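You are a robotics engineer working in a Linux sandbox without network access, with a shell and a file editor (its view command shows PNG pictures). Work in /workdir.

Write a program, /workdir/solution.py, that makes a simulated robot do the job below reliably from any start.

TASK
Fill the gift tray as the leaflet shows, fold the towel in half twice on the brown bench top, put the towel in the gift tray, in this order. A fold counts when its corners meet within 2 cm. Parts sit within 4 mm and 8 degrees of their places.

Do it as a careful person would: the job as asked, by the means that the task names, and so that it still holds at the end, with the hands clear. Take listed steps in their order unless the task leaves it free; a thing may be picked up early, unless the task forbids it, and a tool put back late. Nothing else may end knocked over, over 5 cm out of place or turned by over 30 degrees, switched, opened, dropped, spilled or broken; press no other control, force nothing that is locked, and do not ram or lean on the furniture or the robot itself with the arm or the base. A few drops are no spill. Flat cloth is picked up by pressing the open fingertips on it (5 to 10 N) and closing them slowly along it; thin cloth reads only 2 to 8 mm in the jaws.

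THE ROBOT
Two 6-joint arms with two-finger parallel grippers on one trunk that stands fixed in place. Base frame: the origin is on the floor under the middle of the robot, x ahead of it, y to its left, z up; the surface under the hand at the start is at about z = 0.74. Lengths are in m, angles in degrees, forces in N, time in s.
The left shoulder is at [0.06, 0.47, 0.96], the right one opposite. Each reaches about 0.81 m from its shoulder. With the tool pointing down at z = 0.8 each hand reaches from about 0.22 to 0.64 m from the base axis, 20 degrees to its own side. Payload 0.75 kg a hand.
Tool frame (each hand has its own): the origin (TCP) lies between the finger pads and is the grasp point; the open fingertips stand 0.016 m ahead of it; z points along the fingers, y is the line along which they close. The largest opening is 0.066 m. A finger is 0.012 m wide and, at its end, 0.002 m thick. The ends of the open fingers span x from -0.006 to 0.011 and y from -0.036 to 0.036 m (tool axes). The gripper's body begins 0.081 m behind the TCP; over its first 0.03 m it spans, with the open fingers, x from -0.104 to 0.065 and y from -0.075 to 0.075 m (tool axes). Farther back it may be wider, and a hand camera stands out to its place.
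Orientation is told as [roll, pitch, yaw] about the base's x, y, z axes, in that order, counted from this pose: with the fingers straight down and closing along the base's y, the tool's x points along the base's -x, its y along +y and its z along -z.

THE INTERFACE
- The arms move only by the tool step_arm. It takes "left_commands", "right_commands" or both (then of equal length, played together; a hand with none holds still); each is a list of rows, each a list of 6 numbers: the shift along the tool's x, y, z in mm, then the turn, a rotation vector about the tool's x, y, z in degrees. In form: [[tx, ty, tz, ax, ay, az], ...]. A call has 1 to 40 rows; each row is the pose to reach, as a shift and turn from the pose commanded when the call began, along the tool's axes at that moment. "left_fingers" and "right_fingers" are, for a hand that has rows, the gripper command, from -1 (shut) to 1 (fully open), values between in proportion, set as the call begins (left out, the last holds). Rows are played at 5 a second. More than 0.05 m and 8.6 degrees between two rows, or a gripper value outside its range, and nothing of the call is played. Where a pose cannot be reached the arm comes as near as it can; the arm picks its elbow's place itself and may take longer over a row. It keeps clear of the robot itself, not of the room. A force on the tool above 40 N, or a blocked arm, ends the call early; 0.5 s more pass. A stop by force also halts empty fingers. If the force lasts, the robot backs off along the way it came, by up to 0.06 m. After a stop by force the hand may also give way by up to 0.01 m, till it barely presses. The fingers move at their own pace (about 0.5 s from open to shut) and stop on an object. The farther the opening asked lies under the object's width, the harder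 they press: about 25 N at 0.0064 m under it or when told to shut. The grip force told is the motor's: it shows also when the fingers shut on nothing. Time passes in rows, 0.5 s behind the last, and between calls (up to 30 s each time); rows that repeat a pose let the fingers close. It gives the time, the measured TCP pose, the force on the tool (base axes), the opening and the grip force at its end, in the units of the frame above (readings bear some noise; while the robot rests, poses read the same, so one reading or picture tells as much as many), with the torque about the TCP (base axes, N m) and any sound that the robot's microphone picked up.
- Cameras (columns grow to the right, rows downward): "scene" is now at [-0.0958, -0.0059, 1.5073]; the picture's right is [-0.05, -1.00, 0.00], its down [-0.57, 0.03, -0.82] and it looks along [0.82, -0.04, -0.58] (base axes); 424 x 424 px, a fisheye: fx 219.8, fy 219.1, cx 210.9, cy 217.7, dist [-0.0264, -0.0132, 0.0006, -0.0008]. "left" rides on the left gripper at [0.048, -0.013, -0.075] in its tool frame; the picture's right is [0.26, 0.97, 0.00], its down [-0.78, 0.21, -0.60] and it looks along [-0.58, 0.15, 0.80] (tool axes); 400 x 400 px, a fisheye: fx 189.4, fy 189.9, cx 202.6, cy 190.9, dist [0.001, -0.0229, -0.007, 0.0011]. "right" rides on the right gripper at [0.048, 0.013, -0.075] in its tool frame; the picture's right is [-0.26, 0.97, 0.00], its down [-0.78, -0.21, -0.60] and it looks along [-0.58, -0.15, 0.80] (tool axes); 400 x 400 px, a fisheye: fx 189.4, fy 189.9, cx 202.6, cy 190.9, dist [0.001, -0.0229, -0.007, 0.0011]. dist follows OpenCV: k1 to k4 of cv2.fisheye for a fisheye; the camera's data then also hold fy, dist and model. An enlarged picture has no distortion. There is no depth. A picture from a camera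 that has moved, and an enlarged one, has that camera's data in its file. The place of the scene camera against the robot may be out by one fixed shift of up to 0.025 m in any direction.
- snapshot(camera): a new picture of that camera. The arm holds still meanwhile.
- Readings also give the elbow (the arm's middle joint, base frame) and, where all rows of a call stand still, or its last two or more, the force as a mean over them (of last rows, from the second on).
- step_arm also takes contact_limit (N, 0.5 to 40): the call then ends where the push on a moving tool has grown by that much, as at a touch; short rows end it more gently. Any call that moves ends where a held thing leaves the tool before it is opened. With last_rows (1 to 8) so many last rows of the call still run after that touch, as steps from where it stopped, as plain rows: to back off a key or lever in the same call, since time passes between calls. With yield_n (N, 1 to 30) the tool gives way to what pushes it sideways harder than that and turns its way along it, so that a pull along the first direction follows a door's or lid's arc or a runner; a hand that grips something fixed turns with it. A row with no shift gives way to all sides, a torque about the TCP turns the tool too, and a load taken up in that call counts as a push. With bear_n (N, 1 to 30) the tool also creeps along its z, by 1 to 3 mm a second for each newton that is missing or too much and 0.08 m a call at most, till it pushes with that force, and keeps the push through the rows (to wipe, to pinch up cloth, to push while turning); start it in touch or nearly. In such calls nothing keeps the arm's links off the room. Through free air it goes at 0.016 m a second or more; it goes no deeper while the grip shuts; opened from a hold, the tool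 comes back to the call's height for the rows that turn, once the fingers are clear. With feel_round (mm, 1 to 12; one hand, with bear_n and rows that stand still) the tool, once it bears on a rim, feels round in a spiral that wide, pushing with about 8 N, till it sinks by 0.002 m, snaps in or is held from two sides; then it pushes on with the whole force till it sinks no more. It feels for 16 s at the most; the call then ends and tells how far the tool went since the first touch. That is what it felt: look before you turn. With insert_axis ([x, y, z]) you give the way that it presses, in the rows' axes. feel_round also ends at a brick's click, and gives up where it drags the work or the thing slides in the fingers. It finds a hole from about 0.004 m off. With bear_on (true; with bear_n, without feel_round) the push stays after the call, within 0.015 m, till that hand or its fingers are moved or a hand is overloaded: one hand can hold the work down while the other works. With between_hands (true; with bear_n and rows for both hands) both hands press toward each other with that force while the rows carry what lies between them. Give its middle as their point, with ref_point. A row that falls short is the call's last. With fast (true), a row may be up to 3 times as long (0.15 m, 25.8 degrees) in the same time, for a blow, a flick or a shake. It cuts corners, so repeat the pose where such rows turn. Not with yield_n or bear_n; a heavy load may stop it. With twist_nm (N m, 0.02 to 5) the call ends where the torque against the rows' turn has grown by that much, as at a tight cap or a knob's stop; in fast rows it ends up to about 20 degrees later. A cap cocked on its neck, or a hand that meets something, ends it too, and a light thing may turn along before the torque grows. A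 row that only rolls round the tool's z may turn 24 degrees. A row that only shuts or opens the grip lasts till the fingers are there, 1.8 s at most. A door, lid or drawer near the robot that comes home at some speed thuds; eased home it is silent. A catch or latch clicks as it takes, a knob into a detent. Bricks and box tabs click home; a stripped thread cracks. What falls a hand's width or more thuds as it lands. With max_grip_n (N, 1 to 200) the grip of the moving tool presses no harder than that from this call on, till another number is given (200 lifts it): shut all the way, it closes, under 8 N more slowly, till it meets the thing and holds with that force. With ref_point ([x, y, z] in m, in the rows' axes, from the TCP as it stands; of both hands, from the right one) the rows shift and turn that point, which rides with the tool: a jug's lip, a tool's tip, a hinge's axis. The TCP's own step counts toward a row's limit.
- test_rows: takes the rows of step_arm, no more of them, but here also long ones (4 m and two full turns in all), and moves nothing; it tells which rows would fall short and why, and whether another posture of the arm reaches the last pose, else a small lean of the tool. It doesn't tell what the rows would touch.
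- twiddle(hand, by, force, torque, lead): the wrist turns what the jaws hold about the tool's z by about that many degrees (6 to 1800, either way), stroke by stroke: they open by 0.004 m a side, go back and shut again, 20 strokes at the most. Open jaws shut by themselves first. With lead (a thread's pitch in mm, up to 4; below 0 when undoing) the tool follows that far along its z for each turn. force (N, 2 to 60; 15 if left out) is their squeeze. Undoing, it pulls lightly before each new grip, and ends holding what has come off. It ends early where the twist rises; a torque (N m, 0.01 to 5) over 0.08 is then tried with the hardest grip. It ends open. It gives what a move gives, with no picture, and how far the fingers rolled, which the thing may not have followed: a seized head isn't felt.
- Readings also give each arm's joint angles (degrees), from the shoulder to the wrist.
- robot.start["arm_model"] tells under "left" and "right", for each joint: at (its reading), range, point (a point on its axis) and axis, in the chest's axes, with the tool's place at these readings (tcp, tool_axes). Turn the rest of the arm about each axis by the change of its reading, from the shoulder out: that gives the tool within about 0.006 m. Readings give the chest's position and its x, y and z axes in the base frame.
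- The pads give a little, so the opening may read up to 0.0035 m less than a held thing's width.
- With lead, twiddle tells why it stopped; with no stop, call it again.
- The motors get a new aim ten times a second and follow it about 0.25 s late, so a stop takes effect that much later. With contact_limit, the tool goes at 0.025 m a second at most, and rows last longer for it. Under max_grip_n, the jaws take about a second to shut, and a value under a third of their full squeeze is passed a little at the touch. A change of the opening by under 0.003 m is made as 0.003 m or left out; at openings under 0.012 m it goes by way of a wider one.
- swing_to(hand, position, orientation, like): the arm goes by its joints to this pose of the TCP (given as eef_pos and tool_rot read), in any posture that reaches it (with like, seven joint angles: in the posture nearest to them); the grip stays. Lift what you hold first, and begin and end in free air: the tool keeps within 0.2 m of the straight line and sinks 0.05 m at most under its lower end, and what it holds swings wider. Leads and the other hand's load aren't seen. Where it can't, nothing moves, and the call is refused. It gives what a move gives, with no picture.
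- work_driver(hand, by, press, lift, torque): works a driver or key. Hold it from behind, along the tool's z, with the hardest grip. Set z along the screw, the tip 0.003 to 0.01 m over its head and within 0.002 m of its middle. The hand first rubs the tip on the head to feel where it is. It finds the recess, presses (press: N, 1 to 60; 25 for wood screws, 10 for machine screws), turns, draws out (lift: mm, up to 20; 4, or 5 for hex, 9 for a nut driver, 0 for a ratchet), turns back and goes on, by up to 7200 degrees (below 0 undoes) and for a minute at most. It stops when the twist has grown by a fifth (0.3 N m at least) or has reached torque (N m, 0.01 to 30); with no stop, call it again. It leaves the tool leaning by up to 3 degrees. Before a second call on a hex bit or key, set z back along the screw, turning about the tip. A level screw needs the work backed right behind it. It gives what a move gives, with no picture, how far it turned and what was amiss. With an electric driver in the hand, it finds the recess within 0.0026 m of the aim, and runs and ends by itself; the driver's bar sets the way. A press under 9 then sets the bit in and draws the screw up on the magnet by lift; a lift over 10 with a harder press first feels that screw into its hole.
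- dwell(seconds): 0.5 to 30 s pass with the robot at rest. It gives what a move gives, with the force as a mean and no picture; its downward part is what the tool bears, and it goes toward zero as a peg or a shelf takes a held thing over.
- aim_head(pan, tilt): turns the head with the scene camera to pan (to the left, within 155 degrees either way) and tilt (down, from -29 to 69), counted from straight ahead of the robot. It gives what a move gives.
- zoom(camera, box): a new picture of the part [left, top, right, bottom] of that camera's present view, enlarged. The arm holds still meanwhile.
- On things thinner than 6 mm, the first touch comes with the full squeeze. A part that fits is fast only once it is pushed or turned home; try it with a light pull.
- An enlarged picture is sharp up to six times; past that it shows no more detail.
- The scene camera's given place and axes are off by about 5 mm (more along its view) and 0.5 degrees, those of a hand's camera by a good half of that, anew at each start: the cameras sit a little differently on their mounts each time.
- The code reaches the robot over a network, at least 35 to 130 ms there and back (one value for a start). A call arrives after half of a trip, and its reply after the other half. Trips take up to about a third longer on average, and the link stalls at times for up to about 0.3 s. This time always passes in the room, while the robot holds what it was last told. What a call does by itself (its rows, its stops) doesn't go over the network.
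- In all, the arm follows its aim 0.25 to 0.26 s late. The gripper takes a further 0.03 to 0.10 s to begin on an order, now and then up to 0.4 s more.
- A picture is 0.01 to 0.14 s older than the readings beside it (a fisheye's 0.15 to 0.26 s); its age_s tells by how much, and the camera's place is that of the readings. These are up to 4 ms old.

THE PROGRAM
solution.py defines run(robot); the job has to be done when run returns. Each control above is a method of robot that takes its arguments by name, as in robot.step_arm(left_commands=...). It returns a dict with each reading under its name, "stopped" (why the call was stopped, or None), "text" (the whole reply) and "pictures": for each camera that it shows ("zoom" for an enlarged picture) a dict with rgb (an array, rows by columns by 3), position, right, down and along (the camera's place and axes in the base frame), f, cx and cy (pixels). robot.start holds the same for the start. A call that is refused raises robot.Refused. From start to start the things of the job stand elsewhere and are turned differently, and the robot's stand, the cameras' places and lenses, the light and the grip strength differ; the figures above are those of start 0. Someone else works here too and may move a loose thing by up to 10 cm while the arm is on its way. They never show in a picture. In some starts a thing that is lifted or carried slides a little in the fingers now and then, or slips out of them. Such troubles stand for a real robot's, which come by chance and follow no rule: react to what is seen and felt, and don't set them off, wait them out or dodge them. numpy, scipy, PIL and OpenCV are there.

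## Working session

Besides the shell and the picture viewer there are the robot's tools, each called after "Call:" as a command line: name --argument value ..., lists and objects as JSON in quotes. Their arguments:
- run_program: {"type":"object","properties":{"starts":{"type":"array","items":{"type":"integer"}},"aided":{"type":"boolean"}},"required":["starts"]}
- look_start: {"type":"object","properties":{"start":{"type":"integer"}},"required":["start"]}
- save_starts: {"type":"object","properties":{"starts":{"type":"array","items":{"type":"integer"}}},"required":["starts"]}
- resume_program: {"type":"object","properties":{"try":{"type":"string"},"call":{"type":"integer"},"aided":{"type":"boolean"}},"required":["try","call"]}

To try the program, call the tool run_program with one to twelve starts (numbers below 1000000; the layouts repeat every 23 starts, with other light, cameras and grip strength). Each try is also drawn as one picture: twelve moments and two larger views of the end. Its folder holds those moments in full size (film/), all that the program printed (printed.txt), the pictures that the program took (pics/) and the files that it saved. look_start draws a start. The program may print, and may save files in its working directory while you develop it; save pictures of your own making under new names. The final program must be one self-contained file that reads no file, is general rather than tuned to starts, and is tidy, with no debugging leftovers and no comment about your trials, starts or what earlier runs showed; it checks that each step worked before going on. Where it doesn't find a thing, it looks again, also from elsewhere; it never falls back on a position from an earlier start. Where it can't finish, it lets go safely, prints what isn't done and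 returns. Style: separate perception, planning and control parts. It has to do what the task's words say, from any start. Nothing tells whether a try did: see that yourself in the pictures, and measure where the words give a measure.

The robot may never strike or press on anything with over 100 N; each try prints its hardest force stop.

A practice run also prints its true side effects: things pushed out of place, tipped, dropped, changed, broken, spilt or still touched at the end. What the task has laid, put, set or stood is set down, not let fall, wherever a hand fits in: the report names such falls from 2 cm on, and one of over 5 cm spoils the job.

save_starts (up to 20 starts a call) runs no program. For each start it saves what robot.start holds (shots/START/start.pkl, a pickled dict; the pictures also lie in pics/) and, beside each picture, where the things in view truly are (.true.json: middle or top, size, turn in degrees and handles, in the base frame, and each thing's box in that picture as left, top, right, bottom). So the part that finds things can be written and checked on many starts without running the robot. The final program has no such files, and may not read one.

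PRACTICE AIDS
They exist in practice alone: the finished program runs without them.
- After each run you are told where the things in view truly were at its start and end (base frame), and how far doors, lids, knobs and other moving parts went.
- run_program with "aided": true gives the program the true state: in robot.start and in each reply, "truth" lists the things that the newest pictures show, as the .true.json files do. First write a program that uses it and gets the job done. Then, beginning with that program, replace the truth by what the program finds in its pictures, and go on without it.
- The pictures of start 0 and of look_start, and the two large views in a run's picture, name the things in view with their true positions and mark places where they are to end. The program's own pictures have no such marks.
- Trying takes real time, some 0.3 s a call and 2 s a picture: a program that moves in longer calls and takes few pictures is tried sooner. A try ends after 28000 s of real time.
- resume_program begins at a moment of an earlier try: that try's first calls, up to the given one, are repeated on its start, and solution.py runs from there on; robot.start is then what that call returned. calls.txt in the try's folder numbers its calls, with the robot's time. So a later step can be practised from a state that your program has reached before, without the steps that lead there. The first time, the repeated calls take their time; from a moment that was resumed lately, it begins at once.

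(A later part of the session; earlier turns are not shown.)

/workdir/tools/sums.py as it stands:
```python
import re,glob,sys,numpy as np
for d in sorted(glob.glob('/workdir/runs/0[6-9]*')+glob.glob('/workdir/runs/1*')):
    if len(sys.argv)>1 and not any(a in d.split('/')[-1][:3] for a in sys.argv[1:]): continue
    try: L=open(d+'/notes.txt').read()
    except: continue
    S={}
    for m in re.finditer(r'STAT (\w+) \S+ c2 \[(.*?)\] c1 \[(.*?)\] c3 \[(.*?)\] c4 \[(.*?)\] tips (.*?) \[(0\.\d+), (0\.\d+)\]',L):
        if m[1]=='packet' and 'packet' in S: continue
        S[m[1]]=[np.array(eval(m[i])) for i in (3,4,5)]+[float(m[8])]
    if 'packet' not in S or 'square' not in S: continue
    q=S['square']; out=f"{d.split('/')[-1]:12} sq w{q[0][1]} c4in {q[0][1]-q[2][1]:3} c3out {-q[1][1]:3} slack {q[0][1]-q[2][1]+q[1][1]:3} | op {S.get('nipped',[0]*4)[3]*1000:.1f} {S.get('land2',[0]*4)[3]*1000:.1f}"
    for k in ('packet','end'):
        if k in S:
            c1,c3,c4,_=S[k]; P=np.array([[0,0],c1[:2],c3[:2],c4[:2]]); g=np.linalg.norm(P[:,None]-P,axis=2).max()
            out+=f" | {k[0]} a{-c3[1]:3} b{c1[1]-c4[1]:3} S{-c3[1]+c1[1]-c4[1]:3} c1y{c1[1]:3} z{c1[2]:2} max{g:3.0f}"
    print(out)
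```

Call:
run_program --starts '[117,119,121,122,124,128,129,130,131,135,137,150]' --aided true

```text
start 117: the program ran to its end; ended at 809 s after 409 calls; force stops 0; side effects: none; picture: runs/100_start117/film.png
truly, at the start (base frame, m): gift tray middle [0.449, -0.286, 0.76], turned 91.0 degrees; hair mask jar middle [0.4, -0.053, 0.765], turned 105.0 degrees; shampoo bar box middle [0.33, -0.08, 0.775], turned -94.0 degrees; hair oil bottle middle [0.508, -0.047, 0.785], turned -54.0 degrees; hair tie box middle [0.509, 0.024, 0.78], turned 73.0 degrees; hair mist bottle middle [0.579, -0.033, 0.789], turned -60.0 degrees; conditioner bottle middle [0.283, 0.023, 0.799], turned -172.0 degrees; towel middle [0.404, 0.303, 0.757], its own corners [[0.321, 0.422, 0.743], [0.415, 0.323, 0.743], [0.549, 0.191, 0.743], [0.3, 0.17, 0.743]], 36% lying open; brown bench top top [0.605, 0.02, 0.74], turned -90.0 degrees; gift tray top [0.449, -0.253, 0.744], turned 91.0 degrees
truly, at the end (base frame, m): gift tray middle [0.449, -0.286, 0.76], turned 90.0 degrees; hair mask jar middle [0.572, -0.373, 0.769], turned 90.0 degrees; shampoo bar box middle [0.515, -0.373, 0.779], turned -90.0 degrees; hair oil bottle middle [0.468, -0.374, 0.789], turned -100.0 degrees; hair tie box middle [0.42, -0.374, 0.784], turned 90.0 degrees; hair mist bottle middle [0.374, -0.374, 0.793], turned -134.0 degrees; conditioner bottle middle [0.322, -0.375, 0.803], turned 143.0 degrees; towel middle [0.462, -0.238, 0.756], its own corners [[0.578, -0.171, 0.764], [0.574, -0.176, 0.747], [0.569, -0.167, 0.747], [0.577, -0.169, 0.758]], 27% lying open; brown bench top top [0.605, 0.02, 0.74], turned -90.0 degrees; gift tray top [0.449, -0.253, 0.744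], turned 90.0 degrees; sun fluid box middle [0.535, -0.82, 0.789], turned -75.0 degrees; wide lock lid middle [0.45, -0.895, 0.757], turned -99.0 degrees
The gift tray is filled, with the folded towel in it.

start 119: the program ran to its end; ended at 798 s after 411 calls; force stops 0; side effects: none; picture: runs/100_start119/film.png
truly, at the start (base frame, m): gift tray middle [0.478, -0.363, 0.76], turned -142.0 degrees; hair mask jar middle [0.312, -0.037, 0.765], turned 173.0 degrees; shampoo bar box middle [0.582, -0.044, 0.775], turned -75.0 degrees; hair oil bottle middle [0.498, -0.001, 0.785], turned -76.0 degrees; hair tie box middle [0.437, 0.035, 0.78], turned 178.0 degrees; hair mist bottle middle [0.56, -0.122, 0.789], turned -100.0 degrees; conditioner bottle middle [0.487, -0.079, 0.799], turned -165.0 degrees; towel middle [0.41, 0.303, 0.757], its own corners [[0.314, 0.411, 0.743], [0.417, 0.325, 0.743], [0.562, 0.206, 0.743], [0.318, 0.168, 0.743]], 37% lying open; brown bench top top [0.605, 0.02, 0.74], turned -90.0 degrees; gift tray top [0.452, -0.384, 0.744], turned -142.0 degrees; gift set leaflet middle [0.805, -0.303, 0.873], turned -91.0 degrees
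truly, at the end (base frame, m): gift tray middle [0.474, -0.365, 0.76], turned -142.0 degrees; hair mask jar middle [0.468, -0.214, 0.769], turned 121.0 degrees; shampoo bar box middle [0.503, -0.257, 0.779], turned 38.0 degrees; hair oil bottle middle [0.531, -0.296, 0.789], turned -111.0 degrees; hair tie box middle [0.561, -0.333, 0.784], turned -139.0 degrees; hair mist bottle middle [0.59, -0.368, 0.793], turned 173.0 degrees; conditioner bottle middle [0.62, -0.41, 0.803], turned 129.0 degrees; towel middle [0.432, -0.395, 0.763], its own corners [[0.551, -0.465, 0.765], [0.369, -0.369, 0.747], [0.569, -0.451, 0.748], [0.569, -0.451, 0.754]], 31% lying open; brown bench top top [0.605, 0.02, 0.74], turned -90.0 degrees; gift tray top [0.448, -0.385, 0.744], turned -142.0 degrees; sun fluid box middle [0.535, -0.82, 0.789], turned -75.0 degrees; wide lock lid middle [0.45, -0.895, 0.757], turned -99.0 degrees
The gift tray is filled, with the folded towel in it.

start 121: the program ran to its end; ended at 732 s after 374 calls; force stops 0; side effects: none; picture: runs/100_start121/film.png
truly, at the start (base frame, m): gift tray middle [0.453, -0.351, 0.76], turned 79.0 degrees; hair mask jar middle [0.401, 0.001, 0.765], turned 70.0 degrees; shampoo bar box middle [0.292, -0.13, 0.775], turned -47.0 degrees; hair oil bottle middle [0.462, -0.153, 0.785], turned -167.0 degrees; hair tie box middle [0.515, -0.036, 0.78], turned -120.0 degrees; hair mist bottle middle [0.6, -0.008, 0.789], turned -84.0 degrees; conditioner bottle middle [0.616, -0.088, 0.799], turned 164.0 degrees; towel middle [0.375, 0.266, 0.759], its own corners [[0.261, 0.33, 0.767], [0.369, 0.286, 0.743], [0.527, 0.227, 0.743], [0.339, 0.105, 0.743]], 34% lying open; brown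 bench top top [0.605, 0.02, 0.74], turned -90.0 degrees; gift tray top [0.46, -0.319, 0.744], turned 79.0 degrees
truly, at the end (base frame, m): gift tray middle [0.453, -0.351, 0.76], turned 79.0 degrees; hair mask jar middle [0.556, -0.461, 0.769], turned 28.0 degrees; shampoo bar box middle [0.499, -0.45, 0.779], turned -101.0 degrees; hair oil bottle middle [0.454, -0.441, 0.789], turned 142.0 degrees; hair tie box middle [0.408, -0.431, 0.784], turned -101.0 degrees; hair mist bottle middle [0.362, -0.422, 0.793], turned -177.0 degrees; conditioner bottle middle [0.312, -0.412, 0.803], turned 62.0 degrees; towel middle [0.478, -0.318, 0.755], its own corners [[0.592, -0.269, 0.765], [0.593, -0.27, 0.747], [0.592, -0.258, 0.747], [0.592, -0.258, 0.761]], 27% lying open; brown bench top top [0.605, 0.02, 0.74], turned -90.0 degrees; gift tray top [0.46, -0.319, 0.744], turned 79.0 degrees; sun fluid box middle [0.535, -0.82, 0.789], turned -75.0 degrees; wide lock lid middle [0.45, -0.895, 0.757], turned -99.0 degrees
The gift tray is filled, with the folded towel in it.

start 122: the program ran to its end; ended at 464 s after 235 calls; force stops 0; side effects: none; picture: runs/100_start122/film.png
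truly, at the start (base frame, m): gift tray middle [0.492, -0.36, 0.76], turned 92.0 degrees; hair mask jar middle [0.285, -0.173, 0.765], turned 172.0 degrees; shampoo bar box middle [0.525, -0.011, 0.775], turned -5.0 degrees; hair oil bottle middle [0.431, 0.009, 0.785], turned -104.0 degrees; hair tie box middle [0.511, -0.147, 0.78], turned -41.0 degrees; hair mist bottle middle [0.614, -0.088, 0.789], turned -109.0 degrees; conditioner bottle middle [0.623, -0.163, 0.799], turned 27.0 degrees; towel middle [0.433, 0.261, 0.757], its own corners [[0.295, 0.322, 0.743], [0.431, 0.282, 0.743], [0.603, 0.21, 0.743], [0.375, 0.106, 0.743]], 36% lying open; brown bench top top [0.605, 0.02, 0.74], turned -90.0 degrees; gift tray top [0.49, -0.327, 0.744], turned 92.0 degrees
truly, at the end (base frame, m): gift tray middle [0.491, -0.361, 0.76], turned 92.0 degrees; hair mask jar middle [0.33, -0.14, 0.765], turned 174.0 degrees; shampoo bar box middle [0.56, -0.446, 0.779], turned 92.0 degrees; hair oil bottle middle [0.431, 0.009, 0.785], turned -104.0 degrees; hair tie box middle [0.511, -0.147, 0.78], turned -41.0 degrees; hair mist bottle middle [0.614, -0.088, 0.789], turned -109.0 degrees; conditioner bottle middle [0.623, -0.163, 0.799], turned 27.0 degrees; towel middle [0.433, 0.261, 0.757], its own corners [[0.295, 0.322, 0.743], [0.431, 0.282, 0.743], [0.603, 0.21, 0.743], [0.375, 0.106, 0.743]], 36% lying open; brown bench top top [0.605, 0.02, 0.74], turned -90.0 degrees; gift tray top [0.489, -0.328, 0.744], turned 92.0 degrees; sun fluid box middle [0.535, -0.82, 0.789], turned -75.0 degrees; wide lock lid middle [0.45, -0.895, 0.757], turned -99.0 degrees
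Setback: the shampoo bar box is not where it was.
Setback: the shampoo bar box is not where it was.
Setback: the shampoo bar box is not where it was.
Setback: the shampoo bar box is not where it was.
Setback: the shampoo bar box is not where it was.
Setback: the shampoo bar box is not where it was.
Setback: the shampoo bar box is not where it was.
Setback: the shampoo bar box is not where it was.
Setback: the shampoo bar box is not where it was.
Setback: the shampoo bar box meets the rim of its pocket.
Setback: the hair mask jar is not where it was.
Giving up: the hair mask jar is not where it was.
Not done: put the hair mask jar in its pocket; put the hair tie box in its pocket; put the hair oil bottle in its pocket; put the hair mist bottle in its pocket; put the conditioner bottle in its pocket; fold the towel in half; fold the towel in half again; put the towel in the gift tray.

start 124: the program ran to its end; ended at 712 s after 373 calls; force stops 0; side effects: none; picture: runs/100_start124/film.png
truly, at the start (base frame, m): gift tray middle [0.452, -0.403, 0.76], turned -96.0 degrees; hair mask jar middle [0.475, -0.152, 0.765], turned -27.0 degrees; shampoo bar box middle [0.639, -0.148, 0.775], turned -19.0 degrees; hair oil bottle middle [0.375, -0.085, 0.785], turned -126.0 degrees; hair tie box middle [0.277, -0.152, 0.78], turned -11.0 degrees; hair mist bottle middle [0.529, -0.218, 0.789], turned -63.0 degrees; conditioner bottle middle [0.615, -0.063, 0.799], turned 174.0 degrees; towel middle [0.361, 0.162, 0.758], its own corners [[0.245, 0.245, 0.743], [0.364, 0.182, 0.743], [0.526, 0.079, 0.743], [0.287, 0.011, 0.743]], 36% lying open; brown bench top top [0.605, -0.08, 0.74], turned -90.0 degrees; gift tray top [0.449, -0.436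, 0.744], turned -96.0 degrees
truly, at the end (base frame, m): gift tray middle [0.451, -0.403, 0.76], turned -95.0 degrees; hair mask jar middle [0.338, -0.303, 0.769], turned -63.0 degrees; shampoo bar box middle [0.393, -0.31, 0.779], turned -95.0 degrees; hair oil bottle middle [0.442, -0.313, 0.789], turned -177.0 degrees; hair tie box middle [0.489, -0.318, 0.784], turned 84.0 degrees; hair mist bottle middle [0.533, -0.323, 0.793], turned -84.0 degrees; conditioner bottle middle [0.584, -0.328, 0.803], turned -163.0 degrees; towel middle [0.44, -0.452, 0.756], its own corners [[0.321, -0.503, 0.775], [0.33, -0.502, 0.747], [0.323, -0.51, 0.747], [0.318, -0.507, 0.766]], 27% lying open; brown bench top top [0.605, -0.08, 0.74], turned -90.0 degrees; gift tray top [0.448, -0.436, 0.744], turned -95.0 degrees
The gift tray is filled, with the folded towel in it.

start 128: the program ran to its end; ended at 844 s after 433 calls; force stops 0; side effects: none; picture: runs/100_start128/film.png
truly, at the start (base frame, m): gift tray middle [0.556, -0.271, 0.76], turned -116.0 degrees; hair mask jar middle [0.316, 0.121, 0.765], turned -97.0 degrees; shampoo bar box middle [0.485, 0.02, 0.775], turned 104.0 degrees; hair oil bottle middle [0.356, 0.015, 0.785], turned 72.0 degrees; hair tie box middle [0.312, -0.162, 0.78], turned 166.0 degrees; hair mist bottle middle [0.585, 0.054, 0.789], turned -65.0 degrees; conditioner bottle middle [0.658, 0.116, 0.799], turned -68.0 degrees; towel middle [0.538, 0.317, 0.759], its own corners [[0.465, 0.442, 0.743], [0.545, 0.336, 0.743], [0.659, 0.185, 0.743], [0.413, 0.217, 0.743]], 34% lying open; gift tray top [0.541, -0.3, 0.744], turned -116.0 degrees
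truly, at the end (base frame, m): gift tray middle [0.556, -0.27, 0.76], turned -116.0 degrees; hair mask jar middle [0.485, -0.137, 0.769], turned -122.0 degrees; shampoo bar box middle [0.536, -0.162, 0.779], turned 66.0 degrees; hair oil bottle middle [0.578, -0.183, 0.789], turned 1.0 degrees; hair tie box middle [0.621, -0.203, 0.784], turned -116.0 degrees; hair mist bottle middle [0.663, -0.222, 0.793], turned -91.0 degrees; conditioner bottle middle [0.709, -0.245, 0.803], turned -180.0 degrees; towel middle [0.562, -0.303, 0.756], its own corners [[0.691, -0.282, 0.759], [0.695, -0.289, 0.747], [0.685, -0.274, 0.749], [0.676, -0.269, 0.759]], 28% lying open; brown bench top top [0.655, 0.07, 0.74], turned -90.0 degrees; gift tray top [0.542, -0.3, 0.744], turned -116.0 degrees; sun fluid box middle [0.585, -0.77, 0.789], turned -75.0 degrees; wide lock lid middle [0.5, -0.845, 0.757], turned -99.0 degrees
The gift tray is filled, with the folded towel in it.

start 129: the program ran to its end; ended at 849 s after 439 calls; force stops 0; side effects: none; picture: runs/100_start129/film.png
truly, at the start (base frame, m): gift tray middle [0.463, -0.398, 0.76], turned 24.0 degrees; hair mask jar middle [0.307, 0.005, 0.765], turned 178.0 degrees; shampoo bar box middle [0.531, -0.09, 0.775], turned 143.0 degrees; hair oil bottle middle [0.371, -0.071, 0.785], turned 84.0 degrees; hair tie box middle [0.295, -0.141, 0.78], turned 119.0 degrees; hair mist bottle middle [0.603, -0.102, 0.789], turned -75.0 degrees; conditioner bottle middle [0.412, -0.147, 0.799], turned -168.0 degrees; towel middle [0.396, 0.221, 0.757], its own corners [[0.3, 0.32, 0.765], [0.404, 0.242, 0.743], [0.547, 0.107, 0.743], [0.299, 0.088, 0.743]], 36% lying open; brown bench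 top top [0.605, -0.03, 0.74], turned -90.0 degrees; gift tray top [0.493, -0.384, 0.744], turned 24.0 degrees; gift set leaflet middle [0.804, -0.4, 0.873], turned -89.0 degrees
truly, at the end (base frame, m): gift tray middle [0.463, -0.396, 0.76], turned 24.0 degrees; hair mask jar middle [0.433, -0.542, 0.769], turned 172.0 degrees; shampoo bar box middle [0.41, -0.491, 0.779], turned 25.0 degrees; hair oil bottle middle [0.252, -0.136, 0.756], turned 150.0 degrees; hair tie box middle [0.371, -0.405, 0.784], turned 24.0 degrees; hair mist bottle middle [0.351, -0.363, 0.793], turned -140.0 degrees; conditioner bottle middle [0.33, -0.315, 0.803], turned -129.0 degrees; towel middle [0.506, -0.395, 0.755], its own corners [[0.609, -0.466, 0.771], [0.615, -0.466, 0.747], [0.624, -0.465, 0.75], [0.621, -0.459, 0.758]], 27% lying open; brown bench top top [0.605, -0.03, 0.74], turned -90.0 degrees; gift tray top [0.493, -0.382, 0.744], turned 24.0 degrees
Setback: the arm stopped in row 5 (right hand): the held thing left the tool; the commanded pose is now the measured one.
Setback: the hair oil bottle is not in the hand as it was.
Setback: the hair oil bottle meets the rim of its pocket.
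Setback: the hair oil bottle does not stand where it was put.
The gift tray is filled, with the folded towel in it.

start 130: the program ran to its end; ended at 727 s after 373 calls; force stops 0; side effects: none; picture: runs/100_start130/film.png
truly, at the start (base frame, m): gift tray middle [0.436, -0.301, 0.76], turned -88.0 degrees; hair mask jar middle [0.316, -0.009, 0.765], turned -15.0 degrees; shampoo bar box middle [0.448, 0.063, 0.775], turned 68.0 degrees; hair oil bottle middle [0.275, 0.089, 0.785], turned 10.0 degrees; hair tie box middle [0.338, -0.131, 0.78], turned 54.0 degrees; hair mist bottle middle [0.47, -0.079, 0.789], turned -114.0 degrees; conditioner bottle middle [0.549, -0.01, 0.799], turned 73.0 degrees; towel middle [0.413, 0.318, 0.758], its own corners [[0.296, 0.406, 0.743], [0.415, 0.339, 0.743], [0.577, 0.243, 0.743], [0.338, 0.171, 0.743]], 35% lying open; brown bench top top [0.555, 0.07, 0.74], turned -90.0 degrees; gift tray top [0.437, -0.334, 0.744], turned -88.0 degrees; gift set leaflet middle [0.757, -0.28, 0.873], turned -82.0 degrees
truly, at the end (base frame, m): gift tray middle [0.433, -0.302, 0.76], turned -88.0 degrees; hair mask jar middle [0.307, -0.22, 0.769], turned -12.0 degrees; shampoo bar box middle [0.363, -0.217, 0.779], turned 92.0 degrees; hair oil bottle middle [0.411, -0.215, 0.789], turned -63.0 degrees; hair tie box middle [0.458, -0.213, 0.784], turned 92.0 degrees; hair mist bottle middle [0.504, -0.211, 0.793], turned -139.0 degrees; conditioner bottle middle [0.556, -0.208, 0.803], turned 30.0 degrees; towel middle [0.452, -0.326, 0.756], its own corners [[0.555, -0.251, 0.775], [0.558, -0.253, 0.747], [0.555, -0.245, 0.747], [0.556, -0.245, 0.767]], 27% lying open; brown bench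 top top [0.555, 0.07, 0.74], turned -90.0 degrees; gift tray top [0.434, -0.335, 0.744], turned -88.0 degrees; sun fluid box middle [0.485, -0.77, 0.789], turned -75.0 degrees; wide lock lid middle [0.4, -0.845, 0.757], turned -99.0 degrees; tall security case middle [0.505, -0.86, 0.783], turned -78.0 degrees
The gift tray is filled, with the folded towel in it.

start 131: the program ran to its end; ended at 793 s after 410 calls; force stops 0; side effects: none; picture: runs/100_start131/film.png
truly, at the start (base frame, m): gift tray middle [0.48, -0.325, 0.76], turned -73.0 degrees; hair mask jar middle [0.41, 0.019, 0.765], turned -107.0 degrees; shampoo bar box middle [0.578, -0.01, 0.775], turned -3.0 degrees; hair oil bottle middle [0.384, -0.063, 0.785], turned 105.0 degrees; hair tie box middle [0.329, -0.043, 0.78], turned 116.0 degrees; hair mist bottle middle [0.617, -0.078, 0.789], turned -120.0 degrees; conditioner bottle middle [0.457, -0.075, 0.799], turned 110.0 degrees; towel middle [0.479, 0.275, 0.758], its own corners [[0.35, 0.345, 0.743], [0.478, 0.296, 0.743], [0.623, 0.212, 0.743], [0.414, 0.121, 0.743]], 36% lying open; brown bench top top [0.605, 0.02, 0.74], turned -90.0 degrees; gift tray top [0.49, -0.356, 0.744], turned -73.0 degrees
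truly, at the end (base frame, m): gift tray middle [0.479, -0.325, 0.76], turned -73.0 degrees; hair mask jar middle [0.336, -0.276, 0.769], turned -165.0 degrees; shampoo bar box middle [0.39, -0.261, 0.779], turned 107.0 degrees; hair oil bottle middle [0.435, -0.246, 0.789], turned 106.0 degrees; hair tie box middle [0.481, -0.234, 0.784], turned 107.0 degrees; hair mist bottle middle [0.524, -0.218, 0.793], turned -148.0 degrees; conditioner bottle middle [0.573, -0.204, 0.803], turned 97.0 degrees; towel middle [0.477, -0.372, 0.756], its own corners [[0.389, -0.463, 0.773], [0.397, -0.463, 0.752], [0.395, -0.475, 0.748], [0.395, -0.475, 0.756]], 28% lying open; brown bench top top [0.605, 0.02, 0.74], turned -90.0 degrees; gift tray top [0.488, -0.357, 0.744], turned -73.0 degrees; sun fluid box middle [0.535, -0.82, 0.789], turned -75.0 degrees; wide lock lid middle [0.45, -0.895, 0.757], turned -99.0 degrees
The gift tray is filled, with the folded towel in it.

start 135: the program ran to its end; ended at 518 s after 295 calls; force stops 0; side effects: none; picture: runs/100_start135/film.png
truly, at the start (base frame, m): gift tray middle [0.485, -0.315, 0.76], turned 26.0 degrees; hair mask jar middle [0.472, 0.071, 0.765], turned 142.0 degrees; shampoo bar box middle [0.437, -0.03, 0.775], turned 25.0 degrees; hair oil bottle middle [0.506, 0.001, 0.785], turned 87.0 degrees; hair tie box middle [0.548, 0.073, 0.78], turned 179.0 degrees; hair mist bottle middle [0.575, -0.072, 0.789], turned -70.0 degrees; conditioner bottle middle [0.342, -0.053, 0.799], turned -50.0 degrees; towel middle [0.514, 0.318, 0.758], its own corners [[0.396, 0.395, 0.743], [0.52, 0.338, 0.743], [0.685, 0.254, 0.743], [0.453, 0.162, 0.743]], 37% lying open; brown bench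 top top [0.655, 0.07, 0.74], turned -90.0 degrees; gift tray top [0.515, -0.3, 0.744], turned 26.0 degrees
truly, at the end (base frame, m): gift tray middle [0.483, -0.315, 0.76], turned 26.0 degrees; hair mask jar middle [0.457, -0.462, 0.769], turned -174.0 degrees; shampoo bar box middle [0.431, -0.412, 0.779], turned 25.0 degrees; hair oil bottle middle [0.412, -0.369, 0.789], turned -21.0 degrees; hair tie box middle [0.392, -0.327, 0.784], turned 26.0 degrees; hair mist bottle middle [0.358, -0.131, 0.752], turned -14.0 degrees; conditioner bottle middle [0.342, -0.053, 0.799], turned -50.0 degrees; towel middle [0.514, 0.318, 0.758], its own corners [[0.396, 0.395, 0.743], [0.52, 0.338, 0.743], [0.685, 0.254, 0.743], [0.453, 0.162, 0.743]], 37% lying open; brown bench top top [0.655, 0.07, 0.74], turned -90.0 degrees; gift tray top [0.513, -0.301, 0.744], turned 26.0 degrees; sun fluid box middle [0.585, -0.77, 0.789], turned -75.0 degrees; wide lock lid middle [0.5, -0.845, 0.757], turned -99.0 degrees
Setback: the hair mist bottle meets the rim of its pocket.
Setback: something is in the way of the hair mist bottle.
Setback: something is in the way of the hair mist bottle.
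Setback: something is in the way of the hair mist bottle.
Setback: the hair mist bottle does not stand where it was put.
Giving up: the hair mist bottle is not to be found.
Not done: put the hair mist bottle in its pocket; put the conditioner bottle in its pocket; fold the towel in half; fold the towel in half again; put the towel in the gift tray.

start 137: the program ran to its end; ended at 824 s after 421 calls; force stops 0; side effects: none; picture: runs/100_start137/film.png
truly, at the start (base frame, m): gift tray middle [0.471, -0.349, 0.76], turned -103.0 degrees; hair mask jar middle [0.31, -0.019, 0.765], turned -104.0 degrees; shampoo bar box middle [0.379, -0.129, 0.775], turned -69.0 degrees; hair oil bottle middle [0.526, 0.0, 0.785], turned 9.0 degrees; hair tie box middle [0.539, -0.081, 0.78], turned 126.0 degrees; hair mist bottle middle [0.478, -0.066, 0.789], turned -104.0 degrees; conditioner bottle middle [0.598, 0.023, 0.799], turned 34.0 degrees; towel middle [0.367, 0.244, 0.758], its own corners [[0.248, 0.324, 0.743], [0.369, 0.264, 0.743], [0.53, 0.169, 0.743], [0.297, 0.093, 0.743]], 36% lying open; brown bench top top [0.605, 0.02, 0.74], turned -90.0 degrees; gift tray top [0.464, -0.381, 0.744], turned -103.0 degrees
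truly, at the end (base frame, m): gift tray middle [0.469, -0.351, 0.76], turned -103.0 degrees; hair mask jar middle [0.368, -0.239, 0.769], turned -117.0 degrees; shampoo bar box middle [0.423, -0.251, 0.779], turned -103.0 degrees; hair oil bottle middle [0.471, -0.261, 0.789], turned -48.0 degrees; hair tie box middle [0.517, -0.272, 0.784], turned -102.0 degrees; hair mist bottle middle [0.562, -0.281, 0.793], turned -147.0 degrees; conditioner bottle middle [0.612, -0.292, 0.803], turned -53.0 degrees; towel middle [0.484, -0.378, 0.756], its own corners [[0.606, -0.336, 0.778], [0.607, -0.341, 0.75], [0.607, -0.329, 0.747], [0.61, -0.335, 0.765]], 26% lying open; brown bench top top [0.605, 0.02, 0.74], turned -90.0 degrees; gift tray top [0.462, -0.383, 0.744], turned -103.0 degrees; sun fluid box middle [0.535, -0.82, 0.789], turned -75.0 degrees; wide lock lid middle [0.45, -0.895, 0.757], turned -99.0 degrees
The gift tray is filled, with the folded towel in it.

start 150: the program ran to its end; ended at 807 s after 398 calls; force stops 0; side effects: none; picture: runs/100_start150/film.png
truly, at the start (base frame, m): gift tray middle [0.428, -0.246, 0.76], turned -90.0 degrees; hair mask jar middle [0.351, -0.063, 0.765], turned -108.0 degrees; shampoo bar box middle [0.395, 0.144, 0.775], turned -47.0 degrees; hair oil bottle middle [0.491, 0.089, 0.785], turned -55.0 degrees; hair tie box middle [0.318, 0.083, 0.78], turned -28.0 degrees; hair mist bottle middle [0.451, -0.005, 0.789], turned -66.0 degrees; conditioner bottle middle [0.552, 0.052, 0.799], turned -78.0 degrees; towel middle [0.336, 0.352, 0.758], its own corners [[0.257, 0.47, 0.743], [0.342, 0.371, 0.743], [0.459, 0.218, 0.743], [0.216, 0.231, 0.743]], 37% lying open;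 brown bench top top [0.555, 0.12, 0.74], turned -90.0 degrees; gift tray top [0.428, -0.279, 0.744], turned -90.0 degrees
truly, at the end (base frame, m): gift tray middle [0.427, -0.249, 0.76], turned -90.0 degrees; hair mask jar middle [0.304, -0.161, 0.769], turned -108.0 degrees; shampoo bar box middle [0.36, -0.162, 0.779], turned -90.0 degrees; hair oil bottle middle [0.409, -0.161, 0.789], turned -99.0 degrees; hair tie box middle [0.456, -0.159, 0.784], turned -90.0 degrees; hair mist bottle middle [0.501, -0.16, 0.793], turned -95.0 degrees; conditioner bottle middle [0.553, -0.159, 0.803], turned -122.0 degrees; towel middle [0.441, -0.272, 0.756], its own corners [[0.549, -0.203, 0.77], [0.55, -0.199, 0.747], [0.55, -0.195, 0.751], [0.543, -0.195, 0.77]], 27% lying open; brown bench top top [0.555, 0.12, 0.74], turned -90.0 degrees; gift tray top [0.428, -0.282, 0.744], turned -90.0 degrees; sun fluid box middle [0.485, -0.72, 0.789], turned -75.0 degrees; wide lock lid middle [0.4, -0.795, 0.757], turned -99.0 degrees; tall security case middle [0.505, -0.81, 0.783], turned -78.0 degrees
The gift tray is filled, with the folded towel in it.
```

```bash
cd /workdir && python3 tools/sums.py 100; grep -v "sink\|calib" runs/100_start122/notes.txt | sed -n 16,40p | cut -c1-170; echo; grep -v "sink\|calib" runs/100_start122/notes.txt | tail -32 | cut -c1-170
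```

```text
100_start117 sq w257 c4in  20 c3out  12 slack   8 | op 5.0 4.5 | p a 13 b  4 S 17 c1y -3 z26 max 15 | e a  9 b  2 S 11 c1y -5 z24 max 10
100_start119 sq w254 c4in  16 c3out   6 slack  10 | op 4.4 4.1 | p a  7 b 12 S 19 c1y  2 z21 max 12 | e a107 b 23 S130 c1y-84 z25 max216
100_start121 sq w255 c4in  15 c3out   7 slack   8 | op 6.8 6.5 | p a  8 b  9 S 17 c1y  4 z23 max 12 | e a 12 b 11 S 23 c1y -1 z25 max 12
100_start124 sq w255 c4in  17 c3out  10 slack   7 | op 4.7 4.4 | p a 11 b  6 S 17 c1y  4 z22 max 16 | e a  9 b  4 S 13 c1y -2 z35 max 13
100_start128 sq w255 c4in  13 c3out   6 slack   7 | op 6.0 5.5 | p a  6 b 16 S 22 c1y  2 z16 max 29 | e a  9 b  5 S 14 c1y -5 z19 max 28
100_start129 sq w257 c4in  14 c3out   3 slack  11 | op 6.2 5.7 | p a  5 b 20 S 25 c1y  6 z23 max 20 | e a  9 b 13 S 22 c1y  5 z31 max 15
100_start130 sq w256 c4in  16 c3out   9 slack   7 | op 4.5 4.2 | p a 11 b  4 S 15 c1y  6 z24 max 17 | e a  8 b  6 S 14 c1y -2 z35 max  9
100_start131 sq w256 c4in  22 c3out  11 slack  11 | op 4.4 3.9 | p a 12 b 20 S 32 c1y 11 z20 max 25 | e a 11 b 13 S 24 c1y  2 z33 max 13
100_start137 sq w257 c4in  25 c3out  13 slack  12 | op 5.3 5.1 | p a 16 b  0 S 16 c1y -4 z27 max 16 | e a 12 b  2 S 14 c1y -5 z38 max 12
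100_start150 sq w258 c4in  13 c3out   3 slack  10 | op 6.8 4.0 | p a  4 b 12 S 16 c1y 10 z23 max 15 | e a  4 b  8 S 12 c1y  4 z30 max 10
[37 76s] sight left (516, 668, array([-0.7, -1.9,  3.8, 11.5, -1.8,  0.7]))
[40 82s] sight left (430, 564, array([-0.8, -0.2, -1.6, -3. , -0.7, -0.6]))
[43 92s] find tray (638, 662, array([ 3. , -1.5, -1.2,  1.1, -1.3, -4.4]))
[43 92s] survey [6, 4] [-0.1  0.4  0.   0.   0.   2.3]
[45 92s] found shampoo bar box 132 149 [522.5 -11.6]
[45 92s] found hair mask jar 117 124 [ 283.1 -174.3]
[45 92s] found hair tie box 122 142 [ 508.2 -147.4]
[45 92s] found hair oil bottle 130 130 [428.1   7.5]
[45 92s] found hair mist bottle 125 134 [612.3 -89.5]
[45 92s] found conditioner bottle 173 175 [ 621. -164.]
[45 92s]    truth-est tray [1.9 2.1 0. ] -0.0 tilt 0
[45 92s]    truth-est shampoo bar box [2.5 0.6 0. ] -0.9 tilt 0
[45 92s]    truth-est hair mask jar [1.9 1.3 0. ]  tilt 0
[45 92s]    truth-est hair tie box [2.8 0.4 0. ] -3.1 tilt 0
[45 92s]    truth-est hair oil bottle [ 2.9  1.5 -0.5]  tilt 0
[45 92s]    truth-est hair mist bottle [1.7 1.5 0. ]  tilt 0
[45 92s]    truth-est conditioner bottle [2. 1. 0.]  tilt 0
[46 92s] PLAN shampoo bar box right True 1.8282 20.0
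[50 105s] follow shampoo bar box 65 147 [ 3.4 -0.8 -1.9 -5.4  0.8 12.4]
[50 105s] Setback: the shampoo bar box is not where it was.
[53 116s] find tray (636, 662, array([-0. , -1.8, -1. ,  1.2, -0.8,  0.6]))
[56 116s] found shampoo bar box 132 149 [522.5 -11.5]
[56 116s] found hair mask jar 114 124 [ 283.1 -174.3]
[56 116s] found hair tie box 126 142 [ 508.6 -147.6]
[56 116s] found hair oil bottle 130 130 [428.    7.5]

[195 393s]   feel 0.003 [-1.5 -1.3 -0.6 -9.3  6.9  1. ] 3.8 3.9
[196 394s]   feel -0.002 [-1.2 -1.2 -1.2 -6.8  7.2  5.7] 10.3 3.9
[196 394s]    true in seat shampoo bar box [289.5 161.4  -3. ] 44.0 tilt 3
[200 399s] follow shampoo bar box 79 79 [-3.  -5.1 -1.2  1.  -0.3  4.9]
[200 399s]    truth-est shampoo bar box [-0.   1.1  0. ] 0.7 tilt 0
[201 399s] PLAN shampoo bar box right True 0.3204 0.0
[204 408s] follow shampoo bar box 128 157 [-0.6 -1.1 -1.4  0.3  4.6 -4.4]
[204 408s]    truth-est shampoo bar box [0.4 2.2 1.4] 1.0 tilt 0
[209 417s] width 0.0242 0.025
[212 420s] held shampoo bar box [(76, 93), (75, 93), (75, 93), (76, 93), (75, 93), (75, 93)] [ 0.7 -0.4 -0.  -6.6 -4.3 -1.3 -0.6]
[212 420s]    truth-est shampoo bar box [0.5 2.  0.6] 0.0 tilt 0
[215 425s] held shampoo bar box [(83, 92), (83, 92), (83, 92), (83, 92)] [ 0.1 -0.1 -0.  -0.2  0.5  1.  -0.4]
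[215 425s]    truth-est shampoo bar box [3.2 3.  0.6] -0.8 tilt 0
[215 425s] tray 450 471 [-0.8 -0.6  0.5  0.4 -2.1  0.3]
[219 430s] held shampoo bar box [(64, 92), (73, 92), (74, 92), (74, 92)] [ 0.1  0.  -0.   0.2  0.5  1.8 -0.9]
[219 430s]    truth-est shampoo bar box [2.9 3.  1. ] 0.0 tilt 0
[219 430s] tray 407 431 [-0.2 -0.   0.3  1.  -3.   0.6]
[220 432s]    true in seat shampoo bar box [ 0.7  0.4 34. ] 0.0 tilt 0
[221 434s]   feel 0.019 [-0.2 -0.5 18.4  0.9  0.9  0.4] 4.1 3.0
[222 436s]   feel 0.013 [ 0.1 -0.5 13.1  1.   0.9  0.7] 4.0 3.0
[223 437s]   feel 0.004 [ 0.3 -0.3  3.2 -0.3 -0.9  1.2] 4.0 3.0
[224 438s]   feel -0.002 [ 0.8 -0.5 -1.3 -0.2 -0.9  1.4] 6.9 3.0
[225 439s]   feel -0.006 [ 1.1 -0.5 -1.7  0.1 -4.4  1.4] 11.7 3.0
[225 439s]    true in seat shampoo bar box [ 0.6 -0.6  0. ] 0.0 tilt 0
[229 444s] seated shampoo bar box 54 56 [ 0.4  0.2 -1.1  9.3  5.8  4.2]
[229 444s]    true in seat shampoo bar box [ 0.6 -0.6  0. ] 0.0 tilt 0
[230 444s] PLAN hair mask jar right True 0.4897 0.0
[233 455s] follow hair mask jar 8 124 [ 7.4  4.9  2.3 -0.4  0.6 -0. ]
[233 455s] Setback: the hair mask jar is not where it was.
[233 455s] Giving up: the hair mask jar is not where it was.
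[235 464s] Not done: put the hair mask jar in its pocket; put the hair tie box in its pocket; put the hair oil bottle in its pocket; put the hair mist bottle in its pocke
[235 464s] real 541.868 cpu 26.9443
```

```bash
cd /workdir && sed -n 1,182p src/65_looking.py
```

```text
# ======================================================================================
# Control: using the cameras
# ======================================================================================

class Eyes:
    """Takes pictures and keeps the room up to date with what they show."""

    def __init__(self, robot, arms, room):
        self.robot, self.arms, self.room = robot, arms, room
        self.calibration = room.calibration
        self.lenses, self.balances = dict(robot.start["pictures"]), {}

    def _view(self, camera, picture):
        view = View(picture, self.calibration.camera(camera, reported_pose(picture)),
                    self.balances.get(camera))
        pieces = []
        for hand in HANDS:
            joints, opening = self.arms.joints(hand), self.arms.opening(hand)
            tool = self.calibration.tool(hand, joints)
            if camera == hand:
                pieces += [apply(tool, piece) for piece in finger_pieces(opening)]
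            else:
                pieces += arm_pieces(hand, CHAINS[hand].backward(tool), opening)
        return view.without(pieces, 0.008 if camera == "scene" else 0.025)

    def glance(self, camera):
        """The camera's whole view, with the robot masked out."""
        if camera in HANDS:
            self.arms.settle()
        picture = self.lenses[camera] = self.robot.snapshot(camera=camera)["pictures"][camera]
        view = self._view(camera, picture)
        self.balances.setdefault(camera, view.balance)
        return view

    def close_up(self, camera, points):
        """An enlarged view that holds these points."""
        pose = (self.calibration.camera(camera, reported_pose(self.lenses[camera]))
                if camera == "scene" else self.arms.tool(camera) @ self.calibration.mount(camera))
        wide = View(self.lenses[camera], pose)
        at = wide.project(points)
        half = np.clip(np.ptp(at, axis=0).max() / 2 + 3, wide.size[0] / 12, wide.size[0] / 3.5)
        middle = np.clip((at.min(0) + at.max(0)) / 2, half, wide.size - half - 1)
        box = np.round(np.r_[middle - half, middle + half]).astype(int).tolist()
        return self._view(camera, self.robot.zoom(camera=camera, box=box)["pictures"]["zoom"])

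    def past_parts(self, view, target=None, beyond=None):
        """The view without the parts, or without those that may hide the point `beyond`."""
        limit = np.inf if beyond is None else np.linalg.norm((beyond - view.eye)[:2])
        return view.without([piece for part in PARTS if part is not target and part in self.room.poses
                             and np.linalg.norm((self.room.poses[part][:3, 3] - view.eye)[:2]) < limit
                             for piece in placed(part, self.room.poses[part])], 0.004)

    def around(self, thing, margin):
        """Points that bound a thing and a margin round it."""
        corners = apply(self.room.poses[thing], thing.bounds)
        return np.vstack([corners + margin * way for way in circle(4)])

    def bench_spots(self, spacing):
        """Spots on the bench, outside the tray and in front of the leaflet."""
        spots = np.array(list(itertools.product(np.arange(self.room.bench_edge, 0.86, spacing),
                                                np.arange(-0.68, 0.55, spacing), [BENCH_Z])))
        keep = np.any(np.abs(apply(inverse(self.room.poses[TRAY]), spots)[:, :2])
                      > TRAY.HALF + 0.005, axis=1)
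        if LEAFLET in self.room.poses:
            keep &= LEAFLET.distance(apply(inverse(self.room.poses[LEAFLET]), spots)) > 0.008
        return spots[keep]

    def free_spots(self):
        """Spots where the scene camera sees bare bench all round."""
        view, spots = self.glance("scene"), self.bench_spots(0.02)
        ring = np.vstack([radius * circle(12) for radius in (0.02, 0.04, 0.055)])
        bare = sample(view.colour("brown") * view.open, view.project(spots[:, None] + ring))
        spots = spots[(bare.min(1) > 0.15) & (spots[:, 1] > -0.5)
                      & (spots[:, 0] > self.room.bench_edge + 0.055)]
        return spots[[self.room.thing_gap(spot + 0.02 * UP[None]) > 0.045 for spot in spots]]

    def tray_guesses(self):
        """Where the tray may be: as it was, shifted, or shifted and turned."""
        known = self.room.poses.get(TRAY)
        if known is not None:
            yield known
            yield spot_tray(self.glance("scene"), yaw_of(known) + np.array([-0.3, 0.0, 0.3]))
        for offset in (0, 15, 30):
            yield spot_tray(self.glance("scene"), np.radians(np.arange(offset, 360, 45)))

    def find_tray(self):
        """Looks for the tray with the scene camera. Returns the close view and its free fit."""
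        known = self.room.poses.get(TRAY)
        for guess in self.tray_guesses():
            if guess is not None:
                self.room.put_tray(guess)
                view = self.past_parts(self.close_up("scene", self.around(TRAY, 0.02)))
                fit = sight_tray([view], guess, 0.015, 0.015)
                note("find tray", fit and (fit.matched, fit.expected, fit.values * 1000))
                if fit is not None:
                    self.room.put_tray(fit_pose([view], TRAY, standing_at(levelled(fit.pose)),
                                                [0.01, 0.01, 0.03]).pose)
                    return view, fit
        if known is not None:
            self.room.put_tray(known)
        raise Setback("the gift tray is not to be seen")

    def follow_tray(self, view):
        """The tray's pose as a view shows it near its known place, or None."""
        known = self.room.poses[TRAY]
        fit = fit_pose([self.past_parts(view)], TRAY, lambda v: nudged(known, v),
                       [0.006, 0.006, 0.002, 0.005, 0.005, 0.02], reaches=(8, 5, 3, 2.5, 2.5))
        note("tray", fit.matched, fit.expected, 1000 * fit.values)
        if fit.expected < 15:
            return known
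        if fit.support < (0.5 if fit.expected > 60 else 0.7):
            return None
        self.room.put_tray(levelled(fit.pose))
        return fit.pose

    def find_parts(self, view, parts, spots):
        """Looks for parts that stand at any of the spots. Returns those that it does not find."""
        for part in parts:
            self.room.poses.pop(part, None)
        missing, seen = list(parts), view
        while missing:
            fits = {part: fit for part in missing if (fit := spot_standing(seen, part, spots))}
            if not fits:
                break
            best = max(fit.support for fit in fits.values())
            for part, fit in fits.items():
                if fit.support >= min(best, 0.7):
                    note("found", part.name, fit.matched, fit.expected, fit.pose[:2, 3] * 1000)
                    self.room.poses[part] = fit.pose
                    missing.remove(part)
            seen = self.past_parts(view)
        return missing

    def follow_part(self, view, part):
        """The pose, as a hand's camera sees it, of a part that stands near its known place; or None."""
        known = self.room.poses[part]
        view = self.past_parts(view, part, known[:3, 3])
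        spread = np.array([0.005, 0.005, 0.003, 0.008, 0.008, 1e-6 if part.round else 0.08])

        def place(v):
            return nudged(known, v)

        fit = max((fit_pose([view], NearPart(part), place, spread, start, (8, 5, 4, 3, 2.5, 2.5))
                   for start in (None, search_pose(view, part, place, spread))),
                  key=lambda each: each.matched)
        note("follow", part.name, fit.matched, fit.expected, 1000 * fit.values)
        if fit.support < 0.5 or fit.matched < 25 or not shows_colour(view, part, fit.pose):
            return None
        self.room.poses[part] = levelled(fit.pose)
        return fit.pose

    def held_pose(self, view, hand, part, expected, measured):
        """The pose of a held part in the tool's frame, or None.

        An `expected` pose that was `measured` stands unless the part has clearly slid.
        """
        tool, model = view.pose @ inverse(self.calibration.mount(hand)), NearPart(part)
        spread = np.array([0.002, 0.0015, 0.0015, 0.012, 0.012, 1e-6 if part.round else 0.04, 0.0])
        spread = spread * (0.2 if measured else 1.0) + [0, 0, 0, 0, 0, 0, 0.005]

        def place(v):
            return shifted(tool @ frame(v[:3], rotation(v[3:6])) @ expected, -v[6] * UP)

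        fits = [fit_pose([view], model, place, spread, [0, 0, 0, 0, 0, 0, slide], (5, 4, 3, 2.5, 2.5))
                for slide in (0.0, 0.005, 0.01, 0.016, 0.022, 0.028)[:4 if measured else 6]]
        best = max(fits, key=lambda fit: fit.support - 8 * abs(fit.values[6]))
        if measured and abs(best.values[6]) < 0.0015:
            best.pose = tool @ expected
        note("held", part.name, [(f.matched, f.expected) for f in fits], 1000 * best.values)
        return inverse(tool) @ best.pose if best.support > 0.35 and best.matched > 20 else None

    def is_seated(self, view, part):
        """Whether the view shows the part in its pocket; None if too little of it is in sight."""
        seat = self.room.poses[TRAY] @ TRAY.seat(part)
        fit = fit_pose([self.past_parts(view, part, seat[:3, 3])], UpperPart(part),
                       lambda v: nudged(seat, v), [0.002, 0.002, 0.003, 0.03, 0.03, 0.03])
        note("seated", part.name, fit.matched, fit.expected, 1000 * fit.values)
        if fit.expected < 25:
            return None
        return fit.support > 0.45 and fit.values[2] < 0.007
```

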